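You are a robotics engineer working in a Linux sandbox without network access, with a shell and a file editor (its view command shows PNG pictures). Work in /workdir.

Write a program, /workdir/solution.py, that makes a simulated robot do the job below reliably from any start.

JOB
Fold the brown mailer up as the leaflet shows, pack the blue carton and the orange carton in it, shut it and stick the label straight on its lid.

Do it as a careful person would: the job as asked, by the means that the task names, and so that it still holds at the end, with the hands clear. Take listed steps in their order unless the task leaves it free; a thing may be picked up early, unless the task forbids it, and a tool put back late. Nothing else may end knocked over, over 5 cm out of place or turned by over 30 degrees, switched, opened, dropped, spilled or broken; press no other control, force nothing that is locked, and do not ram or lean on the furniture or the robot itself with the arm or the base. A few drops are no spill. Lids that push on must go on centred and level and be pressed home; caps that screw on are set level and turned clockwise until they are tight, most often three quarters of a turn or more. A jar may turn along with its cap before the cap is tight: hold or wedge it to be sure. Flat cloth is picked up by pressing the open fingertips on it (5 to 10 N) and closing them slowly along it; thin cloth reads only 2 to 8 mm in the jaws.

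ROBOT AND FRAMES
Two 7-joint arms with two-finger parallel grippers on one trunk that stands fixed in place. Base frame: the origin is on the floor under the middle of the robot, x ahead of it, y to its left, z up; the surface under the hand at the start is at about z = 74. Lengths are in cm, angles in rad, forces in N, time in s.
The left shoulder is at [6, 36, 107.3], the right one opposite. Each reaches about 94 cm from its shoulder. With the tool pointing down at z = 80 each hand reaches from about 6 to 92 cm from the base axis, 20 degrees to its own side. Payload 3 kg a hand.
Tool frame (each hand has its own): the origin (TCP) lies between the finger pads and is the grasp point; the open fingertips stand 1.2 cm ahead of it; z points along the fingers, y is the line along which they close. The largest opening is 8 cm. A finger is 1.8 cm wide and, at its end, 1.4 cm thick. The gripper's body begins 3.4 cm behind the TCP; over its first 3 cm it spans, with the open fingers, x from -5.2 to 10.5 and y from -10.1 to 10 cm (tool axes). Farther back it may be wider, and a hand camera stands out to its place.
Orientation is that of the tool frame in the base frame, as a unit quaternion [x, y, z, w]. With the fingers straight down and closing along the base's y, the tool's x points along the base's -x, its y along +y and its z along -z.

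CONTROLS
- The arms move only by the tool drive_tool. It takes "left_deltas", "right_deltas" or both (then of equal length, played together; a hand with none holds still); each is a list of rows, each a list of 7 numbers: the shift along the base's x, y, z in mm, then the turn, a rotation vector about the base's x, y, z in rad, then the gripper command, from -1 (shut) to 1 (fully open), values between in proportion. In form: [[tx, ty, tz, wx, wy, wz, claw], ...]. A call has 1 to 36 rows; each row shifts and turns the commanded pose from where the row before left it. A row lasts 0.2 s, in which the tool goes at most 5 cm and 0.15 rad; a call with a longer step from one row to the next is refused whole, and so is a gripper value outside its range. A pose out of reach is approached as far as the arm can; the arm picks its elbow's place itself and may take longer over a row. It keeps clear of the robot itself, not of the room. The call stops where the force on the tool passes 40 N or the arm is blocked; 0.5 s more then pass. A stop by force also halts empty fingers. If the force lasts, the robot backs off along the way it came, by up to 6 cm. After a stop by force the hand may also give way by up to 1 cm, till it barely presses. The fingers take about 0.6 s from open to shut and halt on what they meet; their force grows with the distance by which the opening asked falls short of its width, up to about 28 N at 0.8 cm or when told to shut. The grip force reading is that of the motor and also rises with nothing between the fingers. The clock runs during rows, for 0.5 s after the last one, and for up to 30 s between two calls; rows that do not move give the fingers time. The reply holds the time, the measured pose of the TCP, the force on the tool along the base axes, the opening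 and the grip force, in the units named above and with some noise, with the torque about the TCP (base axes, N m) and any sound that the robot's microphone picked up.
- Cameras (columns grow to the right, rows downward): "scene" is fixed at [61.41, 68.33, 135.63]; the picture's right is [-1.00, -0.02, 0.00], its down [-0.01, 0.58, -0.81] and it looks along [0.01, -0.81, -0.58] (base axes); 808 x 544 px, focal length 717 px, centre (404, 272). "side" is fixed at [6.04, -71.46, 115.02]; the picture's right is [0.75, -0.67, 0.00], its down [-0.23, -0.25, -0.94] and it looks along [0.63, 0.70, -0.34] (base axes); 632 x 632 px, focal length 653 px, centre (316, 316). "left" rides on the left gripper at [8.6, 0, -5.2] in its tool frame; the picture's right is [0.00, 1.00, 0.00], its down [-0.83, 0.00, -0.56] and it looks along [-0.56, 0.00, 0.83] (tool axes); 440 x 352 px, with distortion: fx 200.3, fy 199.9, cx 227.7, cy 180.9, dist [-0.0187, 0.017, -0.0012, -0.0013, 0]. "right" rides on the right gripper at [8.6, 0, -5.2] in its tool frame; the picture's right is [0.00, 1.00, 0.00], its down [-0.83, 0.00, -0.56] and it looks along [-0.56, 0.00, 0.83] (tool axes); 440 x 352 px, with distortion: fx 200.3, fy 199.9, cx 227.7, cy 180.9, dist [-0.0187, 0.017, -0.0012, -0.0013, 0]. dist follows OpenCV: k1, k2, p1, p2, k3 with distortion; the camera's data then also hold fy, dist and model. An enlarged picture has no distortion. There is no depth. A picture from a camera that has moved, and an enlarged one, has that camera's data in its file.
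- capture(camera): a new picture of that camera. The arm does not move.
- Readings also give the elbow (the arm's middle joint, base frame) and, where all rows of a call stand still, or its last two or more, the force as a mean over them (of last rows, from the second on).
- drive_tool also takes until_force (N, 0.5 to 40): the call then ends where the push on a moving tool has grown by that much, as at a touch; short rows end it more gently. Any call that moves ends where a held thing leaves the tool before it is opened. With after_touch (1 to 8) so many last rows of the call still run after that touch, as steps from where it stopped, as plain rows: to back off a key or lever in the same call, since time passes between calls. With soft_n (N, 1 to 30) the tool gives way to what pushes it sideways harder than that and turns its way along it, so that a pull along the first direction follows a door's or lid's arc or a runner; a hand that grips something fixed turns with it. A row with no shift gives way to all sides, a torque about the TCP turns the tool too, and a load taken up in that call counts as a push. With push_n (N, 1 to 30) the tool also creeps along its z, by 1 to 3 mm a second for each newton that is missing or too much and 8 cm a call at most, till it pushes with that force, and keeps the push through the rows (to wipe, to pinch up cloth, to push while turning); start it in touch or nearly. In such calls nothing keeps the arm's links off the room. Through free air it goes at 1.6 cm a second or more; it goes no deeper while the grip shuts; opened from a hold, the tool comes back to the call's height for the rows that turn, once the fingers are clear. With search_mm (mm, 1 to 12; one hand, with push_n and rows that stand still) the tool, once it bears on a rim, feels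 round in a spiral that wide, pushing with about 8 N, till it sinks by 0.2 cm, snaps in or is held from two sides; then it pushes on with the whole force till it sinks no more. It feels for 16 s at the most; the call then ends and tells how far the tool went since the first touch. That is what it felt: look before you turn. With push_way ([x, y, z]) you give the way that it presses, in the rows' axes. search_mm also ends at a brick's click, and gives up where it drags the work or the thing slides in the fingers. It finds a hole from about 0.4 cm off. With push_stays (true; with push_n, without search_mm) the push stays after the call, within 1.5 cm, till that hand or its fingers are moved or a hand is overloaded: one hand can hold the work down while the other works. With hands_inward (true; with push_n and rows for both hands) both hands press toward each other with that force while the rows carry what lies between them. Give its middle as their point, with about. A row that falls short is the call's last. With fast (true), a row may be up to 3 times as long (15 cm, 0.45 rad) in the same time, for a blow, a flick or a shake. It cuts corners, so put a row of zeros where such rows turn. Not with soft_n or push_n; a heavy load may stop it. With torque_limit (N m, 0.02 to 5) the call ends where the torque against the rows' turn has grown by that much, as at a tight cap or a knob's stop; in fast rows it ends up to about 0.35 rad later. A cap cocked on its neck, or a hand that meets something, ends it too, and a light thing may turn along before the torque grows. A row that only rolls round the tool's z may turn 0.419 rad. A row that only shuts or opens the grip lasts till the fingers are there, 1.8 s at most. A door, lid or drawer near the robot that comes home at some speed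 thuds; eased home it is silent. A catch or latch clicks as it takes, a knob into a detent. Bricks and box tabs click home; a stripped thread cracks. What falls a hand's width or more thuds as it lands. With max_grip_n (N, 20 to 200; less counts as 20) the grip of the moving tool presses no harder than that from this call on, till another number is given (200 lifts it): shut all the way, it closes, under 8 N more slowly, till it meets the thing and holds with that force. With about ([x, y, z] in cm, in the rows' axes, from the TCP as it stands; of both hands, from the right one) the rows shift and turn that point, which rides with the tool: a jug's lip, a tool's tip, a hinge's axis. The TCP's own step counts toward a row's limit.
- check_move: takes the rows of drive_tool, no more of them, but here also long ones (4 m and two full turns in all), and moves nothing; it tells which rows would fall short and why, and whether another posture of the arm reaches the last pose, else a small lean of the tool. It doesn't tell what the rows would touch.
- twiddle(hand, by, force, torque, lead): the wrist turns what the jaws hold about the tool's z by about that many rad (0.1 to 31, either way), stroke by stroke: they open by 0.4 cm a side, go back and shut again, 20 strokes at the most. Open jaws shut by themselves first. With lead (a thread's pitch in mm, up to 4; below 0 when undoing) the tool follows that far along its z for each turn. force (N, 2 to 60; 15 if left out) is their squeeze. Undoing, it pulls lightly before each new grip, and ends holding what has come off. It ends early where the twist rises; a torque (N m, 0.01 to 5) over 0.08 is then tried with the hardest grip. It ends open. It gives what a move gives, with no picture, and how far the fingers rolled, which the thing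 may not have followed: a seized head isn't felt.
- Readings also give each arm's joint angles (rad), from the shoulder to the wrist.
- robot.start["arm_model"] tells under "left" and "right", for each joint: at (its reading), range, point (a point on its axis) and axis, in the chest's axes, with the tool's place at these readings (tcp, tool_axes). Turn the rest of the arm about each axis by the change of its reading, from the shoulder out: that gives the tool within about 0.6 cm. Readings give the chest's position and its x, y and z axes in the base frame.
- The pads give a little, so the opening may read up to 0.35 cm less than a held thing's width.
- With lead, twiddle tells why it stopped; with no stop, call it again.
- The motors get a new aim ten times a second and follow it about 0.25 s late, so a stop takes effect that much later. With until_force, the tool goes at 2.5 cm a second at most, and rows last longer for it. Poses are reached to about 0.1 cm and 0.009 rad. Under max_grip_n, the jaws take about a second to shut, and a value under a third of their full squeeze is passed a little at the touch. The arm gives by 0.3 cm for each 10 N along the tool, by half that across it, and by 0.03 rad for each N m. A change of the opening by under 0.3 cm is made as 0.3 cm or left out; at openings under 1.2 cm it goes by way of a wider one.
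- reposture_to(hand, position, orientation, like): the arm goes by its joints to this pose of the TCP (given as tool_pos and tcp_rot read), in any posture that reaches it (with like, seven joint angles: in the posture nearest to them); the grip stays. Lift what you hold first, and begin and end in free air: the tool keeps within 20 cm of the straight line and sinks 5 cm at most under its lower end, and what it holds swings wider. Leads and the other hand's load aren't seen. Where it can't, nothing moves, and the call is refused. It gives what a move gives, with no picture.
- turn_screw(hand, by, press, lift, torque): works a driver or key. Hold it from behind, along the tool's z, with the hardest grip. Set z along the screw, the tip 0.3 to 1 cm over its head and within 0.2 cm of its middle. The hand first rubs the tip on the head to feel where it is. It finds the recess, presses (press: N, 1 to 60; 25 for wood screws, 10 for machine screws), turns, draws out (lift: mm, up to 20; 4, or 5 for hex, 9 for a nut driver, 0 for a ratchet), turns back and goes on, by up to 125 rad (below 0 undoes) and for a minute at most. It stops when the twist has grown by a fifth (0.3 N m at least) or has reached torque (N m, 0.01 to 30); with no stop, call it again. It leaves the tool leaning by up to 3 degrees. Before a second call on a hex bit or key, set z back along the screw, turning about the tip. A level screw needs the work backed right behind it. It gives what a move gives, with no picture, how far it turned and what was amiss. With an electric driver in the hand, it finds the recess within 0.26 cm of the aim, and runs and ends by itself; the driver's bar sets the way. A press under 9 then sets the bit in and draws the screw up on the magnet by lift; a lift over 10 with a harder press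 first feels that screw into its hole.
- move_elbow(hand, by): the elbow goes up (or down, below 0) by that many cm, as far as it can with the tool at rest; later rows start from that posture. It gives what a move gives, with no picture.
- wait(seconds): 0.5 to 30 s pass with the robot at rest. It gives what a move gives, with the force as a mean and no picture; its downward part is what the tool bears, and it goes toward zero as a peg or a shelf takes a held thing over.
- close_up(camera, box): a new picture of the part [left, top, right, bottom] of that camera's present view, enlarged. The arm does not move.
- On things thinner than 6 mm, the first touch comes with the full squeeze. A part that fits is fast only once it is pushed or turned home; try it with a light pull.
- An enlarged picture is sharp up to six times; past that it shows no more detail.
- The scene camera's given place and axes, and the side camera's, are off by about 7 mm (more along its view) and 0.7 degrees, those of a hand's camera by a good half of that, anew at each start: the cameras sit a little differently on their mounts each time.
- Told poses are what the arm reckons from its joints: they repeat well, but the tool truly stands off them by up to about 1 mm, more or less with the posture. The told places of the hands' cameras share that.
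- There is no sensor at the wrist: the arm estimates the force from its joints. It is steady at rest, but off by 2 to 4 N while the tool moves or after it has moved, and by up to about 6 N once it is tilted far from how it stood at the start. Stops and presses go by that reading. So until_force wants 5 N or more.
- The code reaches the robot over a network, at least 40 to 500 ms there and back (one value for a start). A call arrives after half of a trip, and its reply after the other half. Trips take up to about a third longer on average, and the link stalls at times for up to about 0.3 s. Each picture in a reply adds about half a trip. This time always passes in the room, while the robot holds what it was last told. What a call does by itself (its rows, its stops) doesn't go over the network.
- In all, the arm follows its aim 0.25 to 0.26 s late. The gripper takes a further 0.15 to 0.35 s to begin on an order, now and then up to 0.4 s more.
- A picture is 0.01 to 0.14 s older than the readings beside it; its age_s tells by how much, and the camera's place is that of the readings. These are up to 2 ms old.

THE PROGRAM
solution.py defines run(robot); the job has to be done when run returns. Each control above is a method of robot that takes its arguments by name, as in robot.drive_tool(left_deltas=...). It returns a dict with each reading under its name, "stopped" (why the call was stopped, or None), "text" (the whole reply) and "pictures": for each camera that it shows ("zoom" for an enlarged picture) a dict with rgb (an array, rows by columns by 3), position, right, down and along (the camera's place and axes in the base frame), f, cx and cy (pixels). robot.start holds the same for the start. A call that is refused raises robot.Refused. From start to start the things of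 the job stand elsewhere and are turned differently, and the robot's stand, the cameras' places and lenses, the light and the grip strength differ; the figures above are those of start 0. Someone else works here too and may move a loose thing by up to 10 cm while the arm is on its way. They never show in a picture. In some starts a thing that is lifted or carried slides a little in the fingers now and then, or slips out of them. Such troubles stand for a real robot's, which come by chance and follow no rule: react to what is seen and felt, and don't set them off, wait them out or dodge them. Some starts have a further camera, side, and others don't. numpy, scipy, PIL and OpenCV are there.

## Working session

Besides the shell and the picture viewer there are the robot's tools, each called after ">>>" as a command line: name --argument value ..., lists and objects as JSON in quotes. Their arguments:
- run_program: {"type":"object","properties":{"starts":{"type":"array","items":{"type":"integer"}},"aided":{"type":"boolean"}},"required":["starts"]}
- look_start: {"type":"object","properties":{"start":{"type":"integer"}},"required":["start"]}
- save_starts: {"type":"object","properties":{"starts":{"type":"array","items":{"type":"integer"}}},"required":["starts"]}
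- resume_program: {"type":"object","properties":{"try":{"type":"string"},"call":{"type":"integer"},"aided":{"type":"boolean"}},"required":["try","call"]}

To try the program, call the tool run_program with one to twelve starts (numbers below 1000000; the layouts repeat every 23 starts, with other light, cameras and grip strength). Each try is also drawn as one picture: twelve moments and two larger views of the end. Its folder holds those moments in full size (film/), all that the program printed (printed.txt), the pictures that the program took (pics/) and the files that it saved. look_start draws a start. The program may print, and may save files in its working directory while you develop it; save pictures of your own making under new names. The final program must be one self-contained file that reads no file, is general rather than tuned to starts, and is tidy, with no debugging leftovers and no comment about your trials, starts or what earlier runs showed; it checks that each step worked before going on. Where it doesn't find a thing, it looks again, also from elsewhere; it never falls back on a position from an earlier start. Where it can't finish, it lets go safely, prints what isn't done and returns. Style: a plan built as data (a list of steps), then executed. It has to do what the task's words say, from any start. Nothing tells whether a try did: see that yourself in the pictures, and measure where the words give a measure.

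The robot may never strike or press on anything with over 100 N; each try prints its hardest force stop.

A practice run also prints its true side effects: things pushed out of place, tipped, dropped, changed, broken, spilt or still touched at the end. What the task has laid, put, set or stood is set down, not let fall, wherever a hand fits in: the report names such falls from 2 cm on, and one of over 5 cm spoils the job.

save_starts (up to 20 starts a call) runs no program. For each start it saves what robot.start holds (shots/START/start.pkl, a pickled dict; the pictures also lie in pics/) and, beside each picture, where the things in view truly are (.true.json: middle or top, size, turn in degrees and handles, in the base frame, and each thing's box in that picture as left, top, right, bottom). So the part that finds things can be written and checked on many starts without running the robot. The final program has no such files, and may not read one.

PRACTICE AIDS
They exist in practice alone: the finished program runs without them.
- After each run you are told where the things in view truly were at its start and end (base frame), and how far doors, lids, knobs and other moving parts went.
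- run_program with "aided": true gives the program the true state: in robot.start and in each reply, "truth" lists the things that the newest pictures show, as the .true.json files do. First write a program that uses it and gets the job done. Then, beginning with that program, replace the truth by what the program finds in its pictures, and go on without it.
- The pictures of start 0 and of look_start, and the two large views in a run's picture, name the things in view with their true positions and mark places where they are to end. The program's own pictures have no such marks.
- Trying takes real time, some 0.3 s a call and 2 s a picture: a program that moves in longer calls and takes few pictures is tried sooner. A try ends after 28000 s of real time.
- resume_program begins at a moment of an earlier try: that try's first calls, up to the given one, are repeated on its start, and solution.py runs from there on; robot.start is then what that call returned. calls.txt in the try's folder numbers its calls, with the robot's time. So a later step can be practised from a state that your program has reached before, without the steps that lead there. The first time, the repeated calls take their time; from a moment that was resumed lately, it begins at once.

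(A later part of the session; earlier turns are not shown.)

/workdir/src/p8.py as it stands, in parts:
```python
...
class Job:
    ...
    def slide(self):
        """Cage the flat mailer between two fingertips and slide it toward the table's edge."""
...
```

```bash
cd /workdir && python3 lg.py 078_start19[789] s | cut -c1-190; python3 lg.py 078_start20[36] s | cut -c1-190
```

```text
##### 078_start197
== 0 find the things (call 0)
SURVEY box [ 0.16 -0.01  0.62] [ 0.18 -0.09 -0.21] [ 0.11  0.14 -0.08] label [-0.5  0.1 -1. ]
  site {'x': 50.95, 'y': -12, 'z': 74.0, 'yaw': -90} bench 58.5
LOOK 14s err [0.1  0.05 0.65]
== 1 move the blue carton aside (call 16)
LOOK 34s err [0.12 0.02 0.62]
== 2 move the orange carton aside (call 30)
LOOK 58s err [0.11 0.03 0.65]
== 3 slide the mailer to the table's edge (call 44)
49 slide:1378 L[1,0,0]w0.4  STOP 40N row4 l
LOOK 85s err [-0.02  0.05  0.27]
LOOK 112s err [-0.01 -0.04 -0.12]
78 slide:1378 L[0,-1,-1]  STOP 40N row4 l
LOOK 130s err [ 0.03 -0.03  0.53]
== 4 fold the front wall up (call 87)
LOOK 162s err [ 0.04  0.04 -0.04] fw=86 Lfe=-13 Rfe=-13
== 5 raise the back wall (call 101)
LOOK 209s err [-0.05 -0.08  0.4 ] bw=40 Rw=10
== 6 fold the back wall up (call 119)
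LOOK 252s err [ 0.01 -0.1  -0.  ] bw=92 Lbe=-31 Rbe=-31 Rw=7
== 7 draw the mailer to the bench (call 133)
LOOK 275s err [0.09 0.06 0.35] fw=74
== 8 fold the right ears in (call 145)
151 fold_ears:1452 R[-1,-2,5] Lo=-5 Lt=2 Li=2 Ro=2 Rw=9 M=(58.5,-11.8,0.3,-90,t1) STOP 40N row5 r
LOOK 298s err [ 0.01 -0.02  0.17]
LOOK 343s err [ 0.07 -0.11  0.41] Lbe=-26 Rfe=92
LOOK 389s err [ 0.12 -0.14 -0.16] Rbe=95(-5)
== 9 fold the left ears in (call 194)
LOOK 436s err [ 0.11 -0.    0.6 ] Lfe=88 Lbe=89(-7)
== 10 fold and lock the left side (call 212)
229 press_side:1543<lock_side:1526 L[2,2,6]w0.9 Lt=81 Li=100 M=(58.4,-10.9,0.2,-91) HEARD click, click
LOOK 502s err [0.08 0.05 0.58] fw=88 Lo=89 Lt=88 Li=91
== 11 fold and lock the right side (call 239)
256 press_side:1543<lock_side:1526 R[-1,-2,6]w0.9 Lo=90 Rbe=90 Rt=81 Ri=99 M=(58.2,-10.8,0.2,-91) HEARD click, click
LOOK 569s err [-0.01 -0.03  0.49] l=-8 Rbe=90 Ro=90 Rt=90 Ri=90 Rw=-2
== 12 pack the blue carton (call 267)
LOOK 603s err [0.02 0.01 0.58]
== 13 pack the orange carton (call 285)
PRINT Could not pack the orange carton this time: the carton is not in the fingers.
LOOK 622s err [ 0.02 -0.    0.63]
LOOK 658s err [-0.   -0.02  0.46]
== 14 fold the left wing (call 317)
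LOOK 691s err [ 0.07 -0.   -0.23] l=-4 Lw=85
== 15 fold the right wing (call 331)
LOOK 724s err [-0.03  0.06  0.28] Lw=85(-7) Rw=83
== 16 draw the mailer to the middle (call 345)
LOOK 741s err [0.09 0.04 0.35] Lw=85(-11)
== 17 kink the tuck flap (call 356)
LOOK 763s err [ 0.09 -0.04 -0.27] tf=25 Lw=85(-7)
== 18 fold the tuck flap (call 367)
LOOK 780s err [0.07 0.01 0.32] tf=49 Lw=85(-7)
== 19 shut the lid (call 375)
LOOK 810s err [ 0.15 -0.15  0.14] l=89 tf=90 Lw=89(-11) Rw=89(-5)
== 20 stick the label on (call 385)
391 take_label:1637<stick_label:1646 L[0,0,14] Lb=(70.0,21.4,9.8,-88,t83) STOP 40N row3 l
LOOK 863s err [ 0.09 -0.05  0.52] Lw=89(-8) Rw=89(-8)
432 see_label:1615<take_label:1630 L[1,-1,0]  left hand out of reach, approached as far as the arm can: row 20 (row 20: the arm is stretched; short by 0.9 cm and 0.122 rad)
PRINT Could not stick the label on this time: a pose is out of reach.
LOOK 895s err [ 0.09 -0.03  0.65] Lw=89(-8) Rw=89(-8)
436 see_label:1615<take_label:1626 L[2,-1,-1]  left hand out of reach, approached as far as the arm can: row 20 (row 20: the arm is stretched; short by 1.1 cm and 0.14 rad)
PRINT Could not stick the label on this time: a pose is out of reach.
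LOOK 908s err [ 0.1  -0.04  0.45] Lw=89(-8) Rw=89(-8)
GAVE UP stick the label on every try has failed
PRINT GAVE UP stick the label on every try has failed
##### 078_start198
== 0 find the things (call 0)
SURVEY box [-0.01 -0.04 -0.09] [-0.03 -0.11 -0.09] [ 0.08  0.03 -1.03] label [0. 0. 4.]
  site {'x': 55.95, 'y': -8, 'z': 74.0, 'yaw': -90} bench 58.5
LOOK 19s err [-0.02 -0.06 -0.05]
== 1 move the blue carton aside (call 16)
PRINT Could not move the blue carton aside this time: the carton is not in the fingers.
LOOK 38s err [-0.02 -0.06 -0.08]
LOOK 70s err [-0.01 -0.05 -0.04]
== 2 move the orange carton aside (call 44)
LOOK 96s err [-0.03 -0.06 -0.04]
== 3 slide the mailer to the table's edge (call 58)
LOOK 123s err [ 0.   -0.07 -0.08]
LOOK 153s err [-0.07 -0.09  0.18]
LOOK 175s err [-0.04 -0.02  0.24]
== 4 fold the front wall up (call 95)
LOOK 212s err [-0.01 -0.03 -0.41] fw=86 Lfe=-13 Rfe=-13
== 5 raise the back wall (call 109)
LOOK 265s err [-0.01 -0.12 -0.44] bw=40 Rw=10
== 6 fold the back wall up (call 128)
LOOK 311s err [0.03 0.07 0.16] bw=92 Lbe=-31 Rbe=-31 Rw=7
== 7 draw the mailer to the bench (call 141)
LOOK 335s err [ 0.02 -0.1   0.05] fw=72
== 8 fold the right ears in (call 153)
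LOOK 384s err [ 0.05 -0.15  0.23] Rfe=90(-5)
177 fold_ears:1453 R[-1,-8,1] bw=56 Lfe=-12 Lbe=-5 Lo=4 Lt=4 Li=2 Rfe=90 Rbe=-53 Ro=-1 Rt=-1 Rw=-24 M=(54.6,-3.1,2.1,-103,t9) STOP 40N row13 l
LOOK 418s err [-0.06  0.04  0.13] Lbe=-21 Rbe=-23 Rw=-14
LOOK 440s err [-0.03 -0.21 -0.25] fw=82 bw=75
LOOK 490s err [-0.05 -0.13  0.15] Rbe=97
== 9 fold the left ears in (call 214)
LOOK 542s err [-0.01 -0.09 -0.26] Lfe=90(-5) Lbe=90
== 10 fold and lock the left side (call 232)
248 press_side:1541<lock_side:1526 L[0,2,2]w2.3 Li=58 M=(57.6,-7.7,0.1,-94) STOP stopped in row 3 (left hand): the held thing left the tool; the commanded pose is now the measured one
250 press_side:1543<lock_side:1526 L[3,3,6]w0.9 Lt=80 Li=100 M=(57.6,-7.8,0.2,-94) HEARD click, click
LOOK 618s err [ 0.15  0.1  -0.6 ] fw=88 bw=88 Lo=89 Lt=90 Li=90 Lw=1(+8)
== 11 fold and lock the right side (call 261)
276 fold_side:1490 R[1,0,0]w2.9 Rbe=93 Ro=90 Rt=98 Ri=47 M=(57.6,-7.7,0.2,-94) STOP stopped in row 14 (right hand): the held thing left the tool; the commanded pose is now the measured one
279 press_side:1543<lock_side:1526 R[0,-1,1]w0.9 Lbe=90 Lo=90 Rfe=90 Rbe=90 Ro=90 Rt=81 Ri=100 M=(57.5,-7.7,0.2,-95) HEARD click, click
LOOK 693s err [ 0.08  0.01 -1.07] l=-8 Rbe=90 Ro=90 Rt=90 Ri=89
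== 12 pack the blue carton (call 289)
LOOK 730s err [-0.01 -0.07 -0.73]
== 13 pack the orange carton (call 307)
LOOK 763s err [-0.04 -0.06 -0.35]
== 14 fold the left wing (call 324)
LOOK 800s err [-0.11 -0.07 -0.06] l=-4 Lw=84
== 15 fold the right wing (call 338)
LOOK 837s err [-0.06 -0.03 -0.31] Lw=84(-6) Rw=83(+9)
== 16 draw the mailer to the middle (call 352)
LOOK 857s err [-0.05  0.02  0.1 ]
== 17 kink the tuck flap (call 363)
LOOK 883s err [-0.01 -0.11 -0.2 ] tf=25
== 18 fold the tuck flap (call 374)
LOOK 902s err [ 0.   -0.06  0.02] tf=49
== 19 shut the lid (call 382)
LOOK 936s err [ 0.04 -0.07 -0.28] l=90 tf=90 Lw=89(-5) Rw=89
== 20 stick the label on (call 392)
LOOK 998s err [-0.03 -0.13  0.43] Rw=89(-20)
END 997.7
PRINT END
##### 078_start199
== 0 find the things (call 0)
SURVEY box [-0.02 -0.05  0.36] [-0.15  0.01  0.22] [ 0.25 -0.2   0.66] label [ 0.1  0.2 -4. ]
  site {'x': 45.95, 'y': -4, 'z': 74.0, 'yaw': -90} bench 57
LOOK 15s err [-0.01 -0.08  0.35]
== 1 move the blue carton aside (call 16)
LOOK 38s err [-0.01 -0.06  0.31]
== 2 move the orange carton aside (call 30)
LOOK 60s err [-0.03 -0.07  0.32]
== 3 slide the mailer to the table's edge (call 44)
49 slide:1378 L[2,2,1]  STOP 40N row4 l
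LOOK 81s err [-0.02 -0.02  0.31]
LOOK 103s err [-0.07 -0.16 -0.2 ]
== 4 fold the front wall up (call 71)
LOOK 141s err [-0.06 -0.08  0.44] fw=86 Lfe=-13 Rfe=-13
== 5 raise the back wall (call 86)
LOOK 188s err [-0.13 -0.05  0.65] bw=39 Rw=9
== 6 fold the back wall up (call 104)
LOOK 231s err [-0.02  0.03  0.34] bw=92(-4) Lbe=-31(+27) Rbe=-31(+14) Rw=7
== 7 draw the mailer to the bench (call 117)
LOOK 255s err [-0.01 -0.19 -0.05] fw=74
== 8 fold the right ears in (call 129)
LOOK 300s err [ 0.06 -0.17 -0.31] Rfe=89(-4)
153 fold_ears:1453 R[0,0,1] bw=70 Lbe=-19 Lt=1 Li=1 Rfe=89 Rbe=-28 Ro=-1 Rt=-1 Rw=-14 M=(54.4,0.2,0.3,-98,t1) STOP 40N row12 r
LOOK 330s err [-0.02  0.07 -0.16] Lbe=-20 Rbe=-25 Rw=-14
LOOK 350s err [-0.03 -0.01  0.22] fw=79 bw=75 Lbe=-23
180 fold_ears:1452 R[0,2,0] Rbe=-31 Rw=-15 M=(56.3,-3.3,0.3,-91) STOP 40N row8 l
LOOK 375s err [ 0.02 -0.1  -0.05] Rbe=-31
GAVE UP fold the right ears in every try has failed
PRINT GAVE UP fold the right ears in every try has failed
##### 078_start203
== 0 find the things (call 0)
SURVEY box [-0.    0.03  0.37] [ 0.01  0.01 -0.02] [-0.1  -0.09  0.56] label [ 0.1  0.2 -1. ]
  site {'x': 45.95, 'y': -24, 'z': 74.0, 'yaw': -90} bench 57
LOOK 13s err [-0.01  0.07  0.34]
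== 1 move the blue carton aside (call 16)
LOOK 37s err [-0.    0.06  0.34]
== 2 move the orange carton aside (call 31)
LOOK 58s err [-0.02  0.04  0.4 ]
== 3 slide the mailer to the table's edge (call 46)
LOOK 79s err [-0.11  0.03 -0.23]
LOOK 95s err [-0.04  0.   -0.07]
== 4 fold the front wall up (call 70)
LOOK 126s err [-0.08  0.04 -0.27] fw=86 Lfe=-15 Rfe=-15
== 5 raise the back wall (call 84)
LOOK 171s err [-0.09 -0.02 -0.05] bw=40 Rw=10
== 6 fold the back wall up (call 102)
109 fold_back:1430 R[-2,0,7] bw=157 l=-2 Lbe=-64 Li=0 Rbe=-64 Ro=1 Rw=7 STOP 40N row35 r
LOOK 208s err [-0.15  0.08 -0.38] bw=112(-23) Lbe=-33(+45) Lw=0(+7) Rbe=-33(+27) Rw=7(+13)
== 7 draw the mailer to the bench (call 118)
119 take_wall:1438 R[1,-1,-1]w6.0 bw=94 right hand out of reach, approached as far as the arm can: row 7 (row 7: joint 4 at its end (1 is at the shoulder); short by 1.2 cm and 0.017 rad)
PRINT Could not draw the mailer to the bench this time: a pose is out of reach.
121 let_go:1136 R[1,-1,-1]w7.5  right hand out of reach, approached as far as the arm can: row 1 (row 1: joint 4 at its end (1 is at the shoulder); short by 1.1 cm and 0.0 rad)
LOOK 224s err [-0.14  0.1  -0.41] fw=72 Lbe=-33(+45) Lw=0(+7) Rbe=-33(+27) Rw=7(+14)
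126 take_wall:1438 R[0,-1,0]w6.0  right hand out of reach, approached as far as the arm can: row 7 (row 7: joint 4 at its end (1 is at the shoulder); short by 1.2 cm and 0.017 rad)
PRINT Could not draw the mailer to the bench this time: a pose is out of reach.
128 let_go:1136 R[-1,0,-2]w7.5  right hand out of reach, approached as far as the arm can: row 1 (row 1: joint 4 at its end (1 is at the shoulder); short by 1.3 cm and 0.0 rad)
LOOK 239s err [-0.14  0.11 -0.4 ] bw=94(-4) Lbe=-33(+45) Lw=0(+7) Rbe=-33(+27) Rw=7(+10)
133 take_wall:1438 R[0,0,-1]w6.0  right hand out of reach, approached as far as the arm can: row 7 (row 7: joint 4 at its end (1 is at the shoulder); short by 1.5 cm and 0.017 rad)
PRINT Could not draw the mailer to the bench this time: a pose is out of reach.
135 let_go:1136 R[0,-1,-1]w7.5  right hand out of reach, approached as far as the arm can: row 1 (row 1: joint 4 at its end (1 is at the shoulder); short by 0.7 cm and 0.0 rad)
LOOK 254s err [-0.13  0.09 -0.42] Lbe=-33(+45) Lw=0(+7) Rbe=-33(+27) Rw=7(+10)
GAVE UP draw the mailer to the bench every try has failed
PRINT GAVE UP draw the mailer to the bench every try has failed
##### 078_start206
== 0 find the things (call 0)
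SURVEY box [-0.03  0.04  0.22] [-0.03  0.14 -0.96] [0.04 0.14 1.23] label [-0.2  0.  -3. ]
  site {'x': 50.95, 'y': 8, 'z': 74.0, 'yaw': -90} bench 58.5
LOOK 14s err [0.02 0.1  0.23]
== 3 slide the mailer to the table's edge (call 16)
23 slide:1378 R[1,1,1]w1.0  STOP 40N row4 r
LOOK 39s err [-0.08  0.06 -0.01]
LOOK 65s err [-0.08 -0.06  0.44]
== 4 fold the front wall up (call 44)
LOOK 98s err [-0.06 -0.07 -0.15] fw=85 Lfe=-12 Rfe=-12
== 5 raise the back wall (call 58)
LOOK 146s err [-0.09 -0.08  0.54] bw=38 Rw=9
== 6 fold the back wall up (call 77)
LOOK 188s err [-0.06  0.05  0.15] bw=91 Lbe=-30 Rbe=-30
== 7 draw the mailer to the bench (call 90)
LOOK 206s err [-0.03  0.   -0.11] fw=74
== 8 fold the right ears in (call 101)
107 fold_ears:1452 R[-1,0,2] bw=73 Lbe=-26 Lo=-1 Lt=1 Li=1 Rbe=-31 Ro=-1 Rw=-2 M=(57.6,9.7,0.3,-91) STOP 40N row8 l
LOOK 228s err [ 0.01 -0.12  0.27] Lbe=-26 Rw=-2
122 fold_ears:1452 R[-1,3,2] bw=67 Lbe=-25 Lo=-3 Lt=2 Li=2 Rbe=-26 Ro=0 M=(56.4,10.5,0.5,-95) STOP 40N row8 l
LOOK 253s err [-0.02  0.04 -0.06] Rbe=-21
LOOK 300s err [-0.05  0.09 -0.32] Rfe=88 Rbe=88
== 9 fold the left ears in (call 150)
LOOK 345s err [-0.03  0.07  0.51] Lfe=87 Lbe=88
== 10 fold and lock the left side (call 167)
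184 press_side:1543<lock_side:1526 L[1,-1,0]w0.9 bw=88 Lfe=90 Lbe=90 Lo=90 Lt=81 Li=100 M=(57.0,10.2,0.2,-94) HEARD click, click
LOOK 412s err [-0.05  0.14  0.27] fw=88 Lo=89 Lt=90 Li=89
== 11 fold and lock the right side (call 194)
209 fold_side:1490 R[0,1,2]w2.9 Rfe=90 Rbe=90 Ro=90 Rt=99 Ri=44 M=(57.0,10.2,0.1,-93) STOP stopped in row 14 (right hand): the held thing left the tool; the commanded pose is now the measure
212 press_side:1543<lock_side:1526 R[-1,-2,5]w0.9 Rt=81 Ri=99 M=(57.0,10.3,0.1,-94) HEARD click, click
LOOK 480s err [ 0.03 -0.02  0.39] l=-8 Ro=90 Rt=90 Ri=89
== 12 pack the blue carton (call 222)
LOOK 513s err [ 0.02 -0.04 -0.16]
== 13 pack the orange carton (call 240)
LOOK 541s err [ 0.01 -0.02  0.2 ]
== 14 fold the left wing (call 257)
LOOK 574s err [-0.03 -0.    0.11] l=-4 Lw=84
== 15 fold the right wing (call 271)
LOOK 608s err [0.   0.01 0.68] Rw=83
== 17 kink the tuck flap (call 285)
LOOK 631s err [0.01 0.04 0.65] tf=26
== 18 fold the tuck flap (call 296)
LOOK 650s err [-0.    0.06  1.07] tf=48
== 19 shut the lid (call 305)
LOOK 680s err [0.01 0.   0.52] l=90 tf=90 Lw=89 Rw=89(-6)
== 20 stick the label on (call 315)
LOOK 734s err [-0.02  0.02  0.37] Rw=89(-8)
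END 734.5
PRINT END
```

```bash
cd /workdir && for n in 1378 1430 1438 1452 1453 1637; do sed -n "${n}p" solution.py | cut -c1-170; done; python3 lg.py 078_start197 46 52 | cut -c1-200; python3 lg.py 078_start197 385 395 | cut -c1-200; cat tr.py | head -30; cat dev.py | head -120
```

```text
            self.arms.feel(hand, pose.shifted(z=-0.8))
        self.arms.press("right", 24, 7, Frame(**self.box).turn.apply([0, -0.45, -0.89]))
        self.take_wall("right", grip)
        self.move(hand, [start.shifted(x=5), start.shifted(x=2.5), start], speed=12)
        self.move(hand, [on_ear(1, fold, walls[1]) for fold in steps(0, 150, 13)], speed=6, dwell=5)
            self.arms.move({"left": [pinch(-3.3, 1.4, 0)]}, 2, dwell=0.4)
##### 078_start197
49 slide:1378 L[1,0,0]w0.4  STOP 40N row4 l
##### 078_start197
390 take_label:1634<stick_label:1646 L[1,0,2]w1.6 Lb=(71.5,21.4,8.0,-89)
391 take_label:1637<stick_label:1646 L[0,0,14] Lb=(70.0,21.4,9.8,-88,t83) STOP 40N row3 l
394 take_label:1638<stick_label:1646 L[1,-2,0] Lb=(67.1,21.6,14.1,-89,t60)
395 see_label:1615<take_label:1639 L[1,0,0] Lb=(68.9,23.7,17.0,-89,t78)
import pickle,glob,sys,numpy as np
np.set_printoptions(precision=2,suppress=True,linewidth=200)
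def trace(run):
    f=open(glob.glob(f'runs/{run}*')[0]+'/trace.pk','rb'); out=[]
    while True:
        try: out.append(pickle.load(f))
        except EOFError: return out
if __name__=='__main__':
    import arms as AR
    for e in trace(sys.argv[1]):
        r=e['r']
        if 'left_joint angles' in r and int(sys.argv[2])<=e['n']<=int(sys.argv[3]):
            print(e['n'],e['where'][0],*[f"{h[0].upper()}{np.round(r[h+'_tool_pos']).astype(int)}{np.array(r[h+'_joint angles']).round(1)}" for h in('left','right')],AR.armarm(r['left_joint angles'],r['right_joint angles'])[0])

# ======================================================== development hooks (never in the final file)
import pickle, base64, zlib, sys, time, traceback
np.set_printoptions(precision=2, suppress=True, linewidth=220)
TRACE = open('trace.pk', 'wb')
LOG = open('log.txt', 'w', buffering=1)
def log(*a): print(*a, file=LOG)
LONG = {'front': 'front wall', 'back': 'back wall', 'lid': 'lid', 'tuck': 'tuck flap'}
SHORT = {'front': 'fw', 'back': 'bw', 'lid': 'l', 'tuck': 'tf'}
for _s in HANDS:
    for _k, _v, _a in (('front ear',) * 2 + ('fe',), ('back ear',) * 2 + ('be',), ('outer', 'outer wall', 'o'), ('top', 'wall top', 't'), ('inner', 'inner wall', 'i'), ('wing', 'lid wing', 'w')):
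        LONG[f'{_s} {_k}'] = f'{_s} {_v}'; SHORT[f'{_s} {_k}'] = _s[0].upper() + _a
class Spy:
    def __init__(s, robot):
        s.r, s.start, s.Refused, s.n, s.truth, s.said, s.pics = robot, robot.start, robot.Refused, 0, {}, {}, []
        s.note(robot.start)
    def note(s, r):
        s.t = r.get('t', getattr(s, 't', 0))
        for t in r.get('truth') or []: s.truth[t['name'].replace('brown mailer ', '')] = dict(t, t=s.t)
    def folds(s): return {k: s.truth[v]['now'] for k, v in LONG.items() if v in s.truth}
    def state(s, name, z=74):
        t = s.truth[name]; return dict(x=t['centre'][0], y=t['centre'][1], z=z, yaw=t['yaw'])
    def __getattr__(s, name):
        f = getattr(s.r, name)
        def g(**kw):
            s.n += 1; fr = sys._getframe(1); where = []
            while fr:
                if isinstance(fr.f_locals.get('self'), Job) and fr.f_code.co_name not in ('move', 'capture', '<listcomp>', '<dictcomp>'): where.append(f'{fr.f_code.co_name}:{fr.f_lineno}')
                fr = fr.f_back
            try: r = f(**kw)
            except s.Refused as e: log(s.n, 'REFUSED', where[:2], e); raise
            s.note(r); txt = ''
            pickle.dump(dict(n=s.n, where=where, kw=kw, r={k: v for k, v in r.items() if k not in ('pictures', 'truth', 'text')}), TRACE); TRACE.flush()
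            if name in ('capture', 'close_up'): s.pics.append((kw['camera'], next(iter(r['pictures'].values())), s.n))
            else:
                for h in HANDS:
                    if h + '_deltas' in kw or kw.get('hand') == h or np.linalg.norm(r[h + '_ft_force']) > 8:
                        txt += f" {h[0].upper()}{np.round(r[h + '_ft_force']).astype(int).tolist()}w{r[h + '_grip_width']:.1f}".replace(', ', ',')
            now = {SHORT[k]: round(v) for k, v in s.folds().items()}
            for k, a in (('brown mailer', 'M'), ('blue carton', 'B'), ('orange carton', 'O'), ('label', 'Lb')):
                if k in s.truth:
                    m = s.truth[k]; now[a] = f"({m['centre'][0]},{m['centre'][1]},{m['centre'][2] - 74:.1f},{m['yaw']:.0f}" + (f",t{m['tilt']}" if m.get('tilt') else '') + ')'
            ch = ' '.join(f'{k}={v}' for k, v in now.items() if s.said.get(k, 0) != v); s.said = now
            short = [l for l in r['text'].split('\n') if 'out of reach' in l]
            if txt or ch or name not in ('capture', 'close_up'):
                log(f"{s.n} {s.t:.0f}s {'<'.join(where[:2])}{txt} {ch}", *([f"STOP {r['stopped']}"] if r['stopped'] else []), *short, *([f"HEARD {r['heard']}"] if r.get('heard') else []))
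            if r['stopped'] and ('its limit' in r['stopped'] or 'blocked' in r['stopped']) and CFG.get('stoppics', 1):
                for c in ('scene', 'side'):
                    with suppress(s.Refused): s.r.capture(camera=c); s.n += 1
            return r
        return g
def err(s, t, per=360): return vec(s['x'] - t['x'], s['y'] - t['y'], wrap(s['yaw'] - t['yaw'], per))
def save(name, **d): open(name, 'wb').write(zlib.compress(pickle.dumps(d), 1))

class Dev(Job):
    def dump(s, tag, **more):
        r = s.robot; save(f'{tag}_{r.n:03d}.pk', pics=r.pics, truth=r.truth, mounts=s.mounts, step=getattr(s, 'title', ''), reading={k: v for k, v in s.arms.reading.items() if k != 'pictures'}, **more); r.pics = []
    def capture(s, camera):
        t0 = s.robot.t; view = Job.capture(s, camera)
        if sys._getframe(1).f_code.co_name in ('pick_inside', 'find_again', 'see_label'): s.dump('cap', expected=dict(s.box), cartons=s.cartons, label=s.label, t0=t0, where=sys._getframe(1).f_code.co_name)
        return view
    def survey(s):
        try: Job.survey(s)
        finally: s.dump('survey')
        r = s.robot
        if 'brown mailer' in r.truth:
            log('SURVEY box', err(s.box, r.state('brown mailer')), *[err(s.cartons[c], r.state(c + ' carton'), 180) for c in s.cartons if c + ' carton' in r.truth], 'label', err(s.label, r.state('label')) if 'label' in r.truth else None)
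        log('  site', s.places['edge'], 'bench', s.places['bench']['x'])
    def confirm(s, *hands):
        r = s.robot; r.pics = []; expected = dict(s.box); t0 = r.t
        try: Job.confirm(s, *hands)
        finally:
            s.dump('conf', expected=expected, found=dict(s.box), t0=t0)
        if r.truth.get('brown mailer', {}).get('t', -1) >= t0:
            e = err(s.box, r.state('brown mailer'))
            if np.abs(e / [.3, .3, 1.5]).max() > 1: log('CONFIRM err', e)
            if CFG.get('truth', 0) and np.abs(e[:2]).max() > 1: raise Trouble('the mailer has moved')
    def look(s):
        r = s.robot; expected = dict(s.box); r.pics = []; t0 = r.t
        try: Job.look(s)
        finally:
            if CFG.get('scene', 1): s.capture('scene')
            s.dump('look', expected=expected, found=dict(s.box), t0=t0)
        if 'brown mailer' in r.truth:
            folds = {k: v for k, v in r.folds().items() if r.truth[LONG[k]]['t'] >= t0}; true = {**r.state('brown mailer'), **folds}
            def show(k): d = s.box.get(k, 0) - true[k]; return f"{SHORT[k]}={true[k]:.0f}" + (f"({d:+.0f})" if abs(d) > 4 and not CFG.get('truth', 0) else '')
            log('LOOK', f'{r.t:.0f}s err', err(s.box, true), ' '.join(show(k) for k in folds if abs(true[k] - s.shown.get(k, 0)) > 2.5 or abs(s.box.get(k, 0) - true[k]) > 6)); s.shown = {**s.shown, **folds}
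            if CFG.get('truth', 0): s.box.update(true)
        else: log('LOOK', f'{r.t:.0f}s', ' '.join(f'{SHORT.get(k, k)}={v:.{int(k in "xy")}f}' for k, v in s.box.items() if k not in s.locked and k != 'z' and (k in 'xy' or abs(v - s.shown.get(k, 0)) > 2.5))); s.shown = dict(s.box)
    shown = {}
    if CFG.get('truth', 0):
        def is_packed(s, c): return np.abs(Frame(**s.box).local_point(vec(*s.robot.truth[c + ' carton']['centre'])) - [0, 0, 1.4]).clip(0).dot([1 / 9, 1 / 5, 1]) < 1.3
        def label_is_on(s): return 'label' in s.robot.truth and np.linalg.norm(Frame(**s.box).local_point(vec(*s.robot.truth['label']['centre'])) - [3, 0, 5.6]) < 2
def run(robot):
    spy = Spy(robot)
    if 'left_tool_pos' not in spy.start: spy.start = {**robot.wait(seconds=.5), 'pictures': {}}
    job = Dev(spy); plan = make_plan(job); first = 0
    if 'state' in CFG:
        st = pickle.loads(zlib.decompress(base64.b64decode(CFG['state']))); first = st['step']; spy.n = st['n'] + 1; spy.truth = {**st['truth'], **spy.truth}
        spy.said = {}; job.__dict__.update(st['job']); job.clicks_before = dict.fromkeys(getattr(job, 'clicked', job.clicks_before), -1)
        if 'site' in st['job']: job.places = dict(edge=job.site, bench=job.bench, packing=job.bench, closing=job.closing); job.clicks_before = {h: -1 for h in job.clicked}; job.packed = set(list(CARTON_SLOTS)[:max(first - 12, 0)])
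        job.title = 'resume'; job.look()
        if 'after' in CFG: exec(CFG['after'], globals(), dict(job=job))
    for number, step in list(enumerate(plan))[first:CFG.get('upto', 99)]:
        job.title = step.title; log(f'== {number} {step.title} (call {spy.n})')
        save(f'state_{number:02d}.pk', step=number, n=spy.n, truth=spy.truth, job={k: v for k, v in job.__dict__.items() if k not in ('robot', 'arms', 'views')}, aim={h: tuple(p) for h, p in job.arms.aim.items()})
        try: carry_out(job, step._replace(tries=min(step.tries, CFG.get('tries', 99)) if step.tries <= 3 else step.tries))
        except Trouble as trouble:
            log('GAVE UP', step.title, trouble); print('GAVE UP', step.title, trouble); return
        except Exception: log(traceback.format_exc()); print('CRASH'); return
    save(f'state_{number + 1:02d}.pk', step=number + 1, n=spy.n, truth=spy.truth, job={k: v for k, v in job.__dict__.items() if k not in ('robot', 'arms', 'views')}, aim={h: tuple(p) for h, p in job.arms.aim.items()})
    log('END', spy.t); print('END')
_print = print
def print(*a, **k):
    if 'file' not in k: _print('PRINT', *a, file=LOG)
    if 'file' in k or not str(a[0]).startswith('Could'): _print(*a, **k)
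```

```bash
cd /workdir && sed -n '/== 3/,/== 4/p' runs/078_start197/log.txt | cut -c1-260 | head -50; grep -h "hardest" -r runs/078_start197/*.txt | head -3; ls runs/078_start197 | head -50 | tr '\n' ' '
```

```text
== 3 slide the mailer to the table's edge (call 44)
45 64s slide:1372 L[2,2,0]w0.0 R[0,0,0]w0.0 
48 66s slide:1375 L[2,0,0]w0.0 R[-1,-2,1]w0.0 
49 68s slide:1378 L[1,0,0]w0.4  STOP stopped in row 4 (left hand): the force on the tool passed its limit at 40 N (the readings are from after the stop); the commanded pose is now the measured one
52 69s slide:1380 L[0,0,-2]w0.0 
53 71s slide:1378 R[-1,0,1]w0.0  STOP stopped in row 4 (right hand): the force on the tool changed by as much as was asked; the commanded pose now lies on the row's line, as far along as the tool got
54 72s slide:1380 R[-2,0,0]w0.0 
55 79s slide:1383 L[1,0,0]w0.0 R[-1,-2,0]w0.0 M=(52.1,-7.4,0.2,-147)
56 84s go_home:1114<look:1214 L[1,0,0]w8.0 R[0,-2,1]w8.0 
57 85s go_home:1122<look:1214 R[-2,-2,2]w8.0 
LOOK 85s err [-0.02  0.05  0.27] 
60 92s slide:1372 L[0,0,0]w0.0 R[-1,-1,0]w0.0 
63 94s slide:1375 L[0,0,1]w0.0 R[-2,-2,1]w0.0 
64 95s slide:1378 L[0,1,2]w0.0  STOP stopped in row 4 (left hand): the force on the tool changed by as much as was asked; the commanded pose now lies on the row's line, as far along as the tool got
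65 96s slide:1380 L[1,0,2]w0.0 
66 98s slide:1378 R[-1,-2,-1]w0.0 
67 98s slide:1380 R[0,0,0]w0.0 
68 103s slide:1383 L[1,0,0]w0.0 R[-1,-2,0]w0.0 M=(49.8,-12.0,0.2,-92)
69 108s go_home:1114<look:1214 L[0,0,1]w8.0 R[0,-2,0]w8.0 
70 110s go_home:1122<look:1214 L[1,0,-1]w8.0 
71 112s go_home:1122<look:1214 R[-1,-2,0]w8.0 
LOOK 112s err [-0.01 -0.04 -0.12] 
74 117s slide:1372 L[0,0,0]w0.0 R[-2,-1,2]w0.0 fw=-1
77 119s slide:1375 L[0,0,-1]w0.0 R[-1,-2,1]w0.0 
78 121s slide:1378 L[0,-1,-1]w0.0  STOP stopped in row 4 (left hand): the force on the tool passed its limit at 40 N (the readings are from after the stop); the commanded pose is now the measured one
81 122s slide:1380 L[2,0,-1]w0.0 
82 123s slide:1378 R[-1,0,0]w0.0  STOP stopped in row 4 (right hand): the force on the tool changed by as much as was asked; the commanded pose now lies on the row's line, as far along as the tool got
83 124s slide:1380 R[-1,-2,-1]w0.0 
84 126s slide:1383 L[1,0,-1]w0.0 R[-2,-2,-1]w0.0 M=(50.6,-12.0,0.2,-92)
85 130s go_home:1114<look:1214 L[1,1,0]w8.0 R[-1,-1,1]w8.0 
LOOK 130s err [ 0.03 -0.03  0.53] 
== 4 fold the front wall up (call 87)
calls.txt cap_018.pk cap_032.pk cap_269.pk cap_287.pk cap_298.pk cap_301.pk cap_387.pk cap_396.pk cap_417.pk conf_047.pk conf_062.pk conf_076.pk conf_089.pk conf_103.pk conf_121.pk conf_135.pk conf_147.pk conf_162.pk conf_179.pk conf_196.pk conf_214.pk conf_241.pk conf_275.pk conf_307.pk conf_319.pk conf_333.pk conf_347.pk conf_358.pk conf_369.pk conf_377.pk conf_399.pk film film.png log.txt look_016.pk look_030.pk look_044.pk look_059.pk look_073.pk look_087.pk look_101.pk look_119.pk look_133.pk look_145.pk look_160.pk look_177.pk look_194.pk look_212.pk look_239.pk 
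```

```bash
cd /workdir && ls runs/078_start197 | grep -v '\.pk' ; cat runs/078_start197/printed.txt | tail -5; sed -n 45,56p runs/078_start197/calls.txt | cut -c1-250; sed -n '/def in_nook/,/^def choose_slide/p' src/p7.py; grep -c "slide.*40 N" runs/07[4-8]*/log.txt | grep -v ':0'
```

```text
calls.txt
film
film.png
log.txt
pics
printed.txt
solution.py
GAVE UP stick the label on every try has failed
45 64.4 s drive_tool
46 64.5 s capture
47 64.8 s capture
48 66.4 s drive_tool
49 67.8 s drive_tool
50 68.0 s capture
51 68.3 s capture
52 69.2 s drive_tool
53 70.8 s drive_tool
54 71.6 s drive_tool
55 78.7 s drive_tool
56 84.2 s drive_tool
def in_nook(states, nook, side, rot, slack):
    """Closed fingertips on the table, in a concave corner of the flat mailer, for each of its states."""
    sole = rot.apply(SOLE)
    depth = sole[:, 2].min()
    sole = sole[sole[:, 2] < depth + 0.2] * [1, 1, 0]
    corner = vec(SIGN[side] * NOOKS[nook][0], NOOKS[nook][1], 0)
    x, y, z, yaw = np.array([[state[name] for name in ("x", "y", "z", "yaw")] for state in states]).T
    turns = Rotation.from_rotvec(np.outer(np.radians(yaw), Z)).as_matrix()
    outward = np.sign(corner)
    offsets = outward * (slack - (sole @ turns * outward).min(1))
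    return Pose(np.c_[x, y, z - depth] + np.einsum("nij,nj->ni", turns, corner + offsets), rot, 0)


def stretch_kept(margins):
    """For how many states the margins stay positive, and the least margin among them."""
    margins = np.minimum.accumulate(margins)
    return (margins >= 0).sum(), margins[margins >= 0].min(initial=3)


def best_hold(route, room, hand, nook, side, rots=None):
    """The hold in this nook that the hand can keep longest, with its margins and places."""
    holds = []
    for rot in rots or [attitude(SIGN[hand] * yaw) for yaw in (0, 30, 60, 90, 120, 150, 180, -30)]:
        pose = in_nook(route, nook, side, rot, 0.9)
        margins = comfort(hand, pose, room)
        holds.append((stretch_kept(margins), (nook, side, rot), margins, pose.at[:, :2]))
    return max(holds, key=lambda hold: hold[0])[1:]


def choose_cage(route, room):
    """The two opposite nooks by which the hands take the mailer farthest along its route.

    Returns each hand's nook, side and orientation, and the part of the route that they cover.
    """
    def beside_arm(hand, own, other):
        arm, out = own - shoulder(hand), other - shoulder(hand)
        return SIGN[hand] * (arm[:, 0] * out[:, 1] - arm[:, 1] * out[:, 0]) / np.linalg.norm(arm, axis=1)

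    cages = []
    for nooks, sides in product(NOOK_PAIRS, (HANDS, HANDS[::-1])):
        holds, margins, (left, right) = zip(*map(partial(best_hold, route, room), HANDS, nooks, sides))
        apart = np.maximum(beside_arm("left", left, right), beside_arm("right", right, left))
        cages.append((stretch_kept(np.min([*margins, apart - 17], 0)), dict(zip(HANDS, holds))))
    (count, _), cage = max(cages, key=lambda cage: cage[0])
    return cage, route[:count]


def choose_slide(box, site, room):
runs/074_start124/log.txt:1
runs/074_start130/log.txt:4
runs/074_start132/log.txt:1
runs/074_start133/log.txt:5
runs/075_start138/log.txt:2
runs/075_start143/log.txt:1
runs/075_start144/log.txt:1
runs/075_start147/log.txt:1
runs/075_start151/log.txt:1
runs/075_start153/log.txt:2
runs/075_start157/log.txt:2
runs/076_start173/log.txt:2
runs/076_start178/log.txt:2
runs/076_start179/log.txt:4
runs/076_start181/log.txt:2
runs/078_start197/log.txt:2
runs/078_start199/log.txt:1
runs/078_start200/log.txt:1
runs/078_start205/log.txt:4
runs/078_start206/log.txt:1
runs/078_start214/log.txt:1
runs/078_start217/log.txt:2
runs/078_start218/log.txt:3
```

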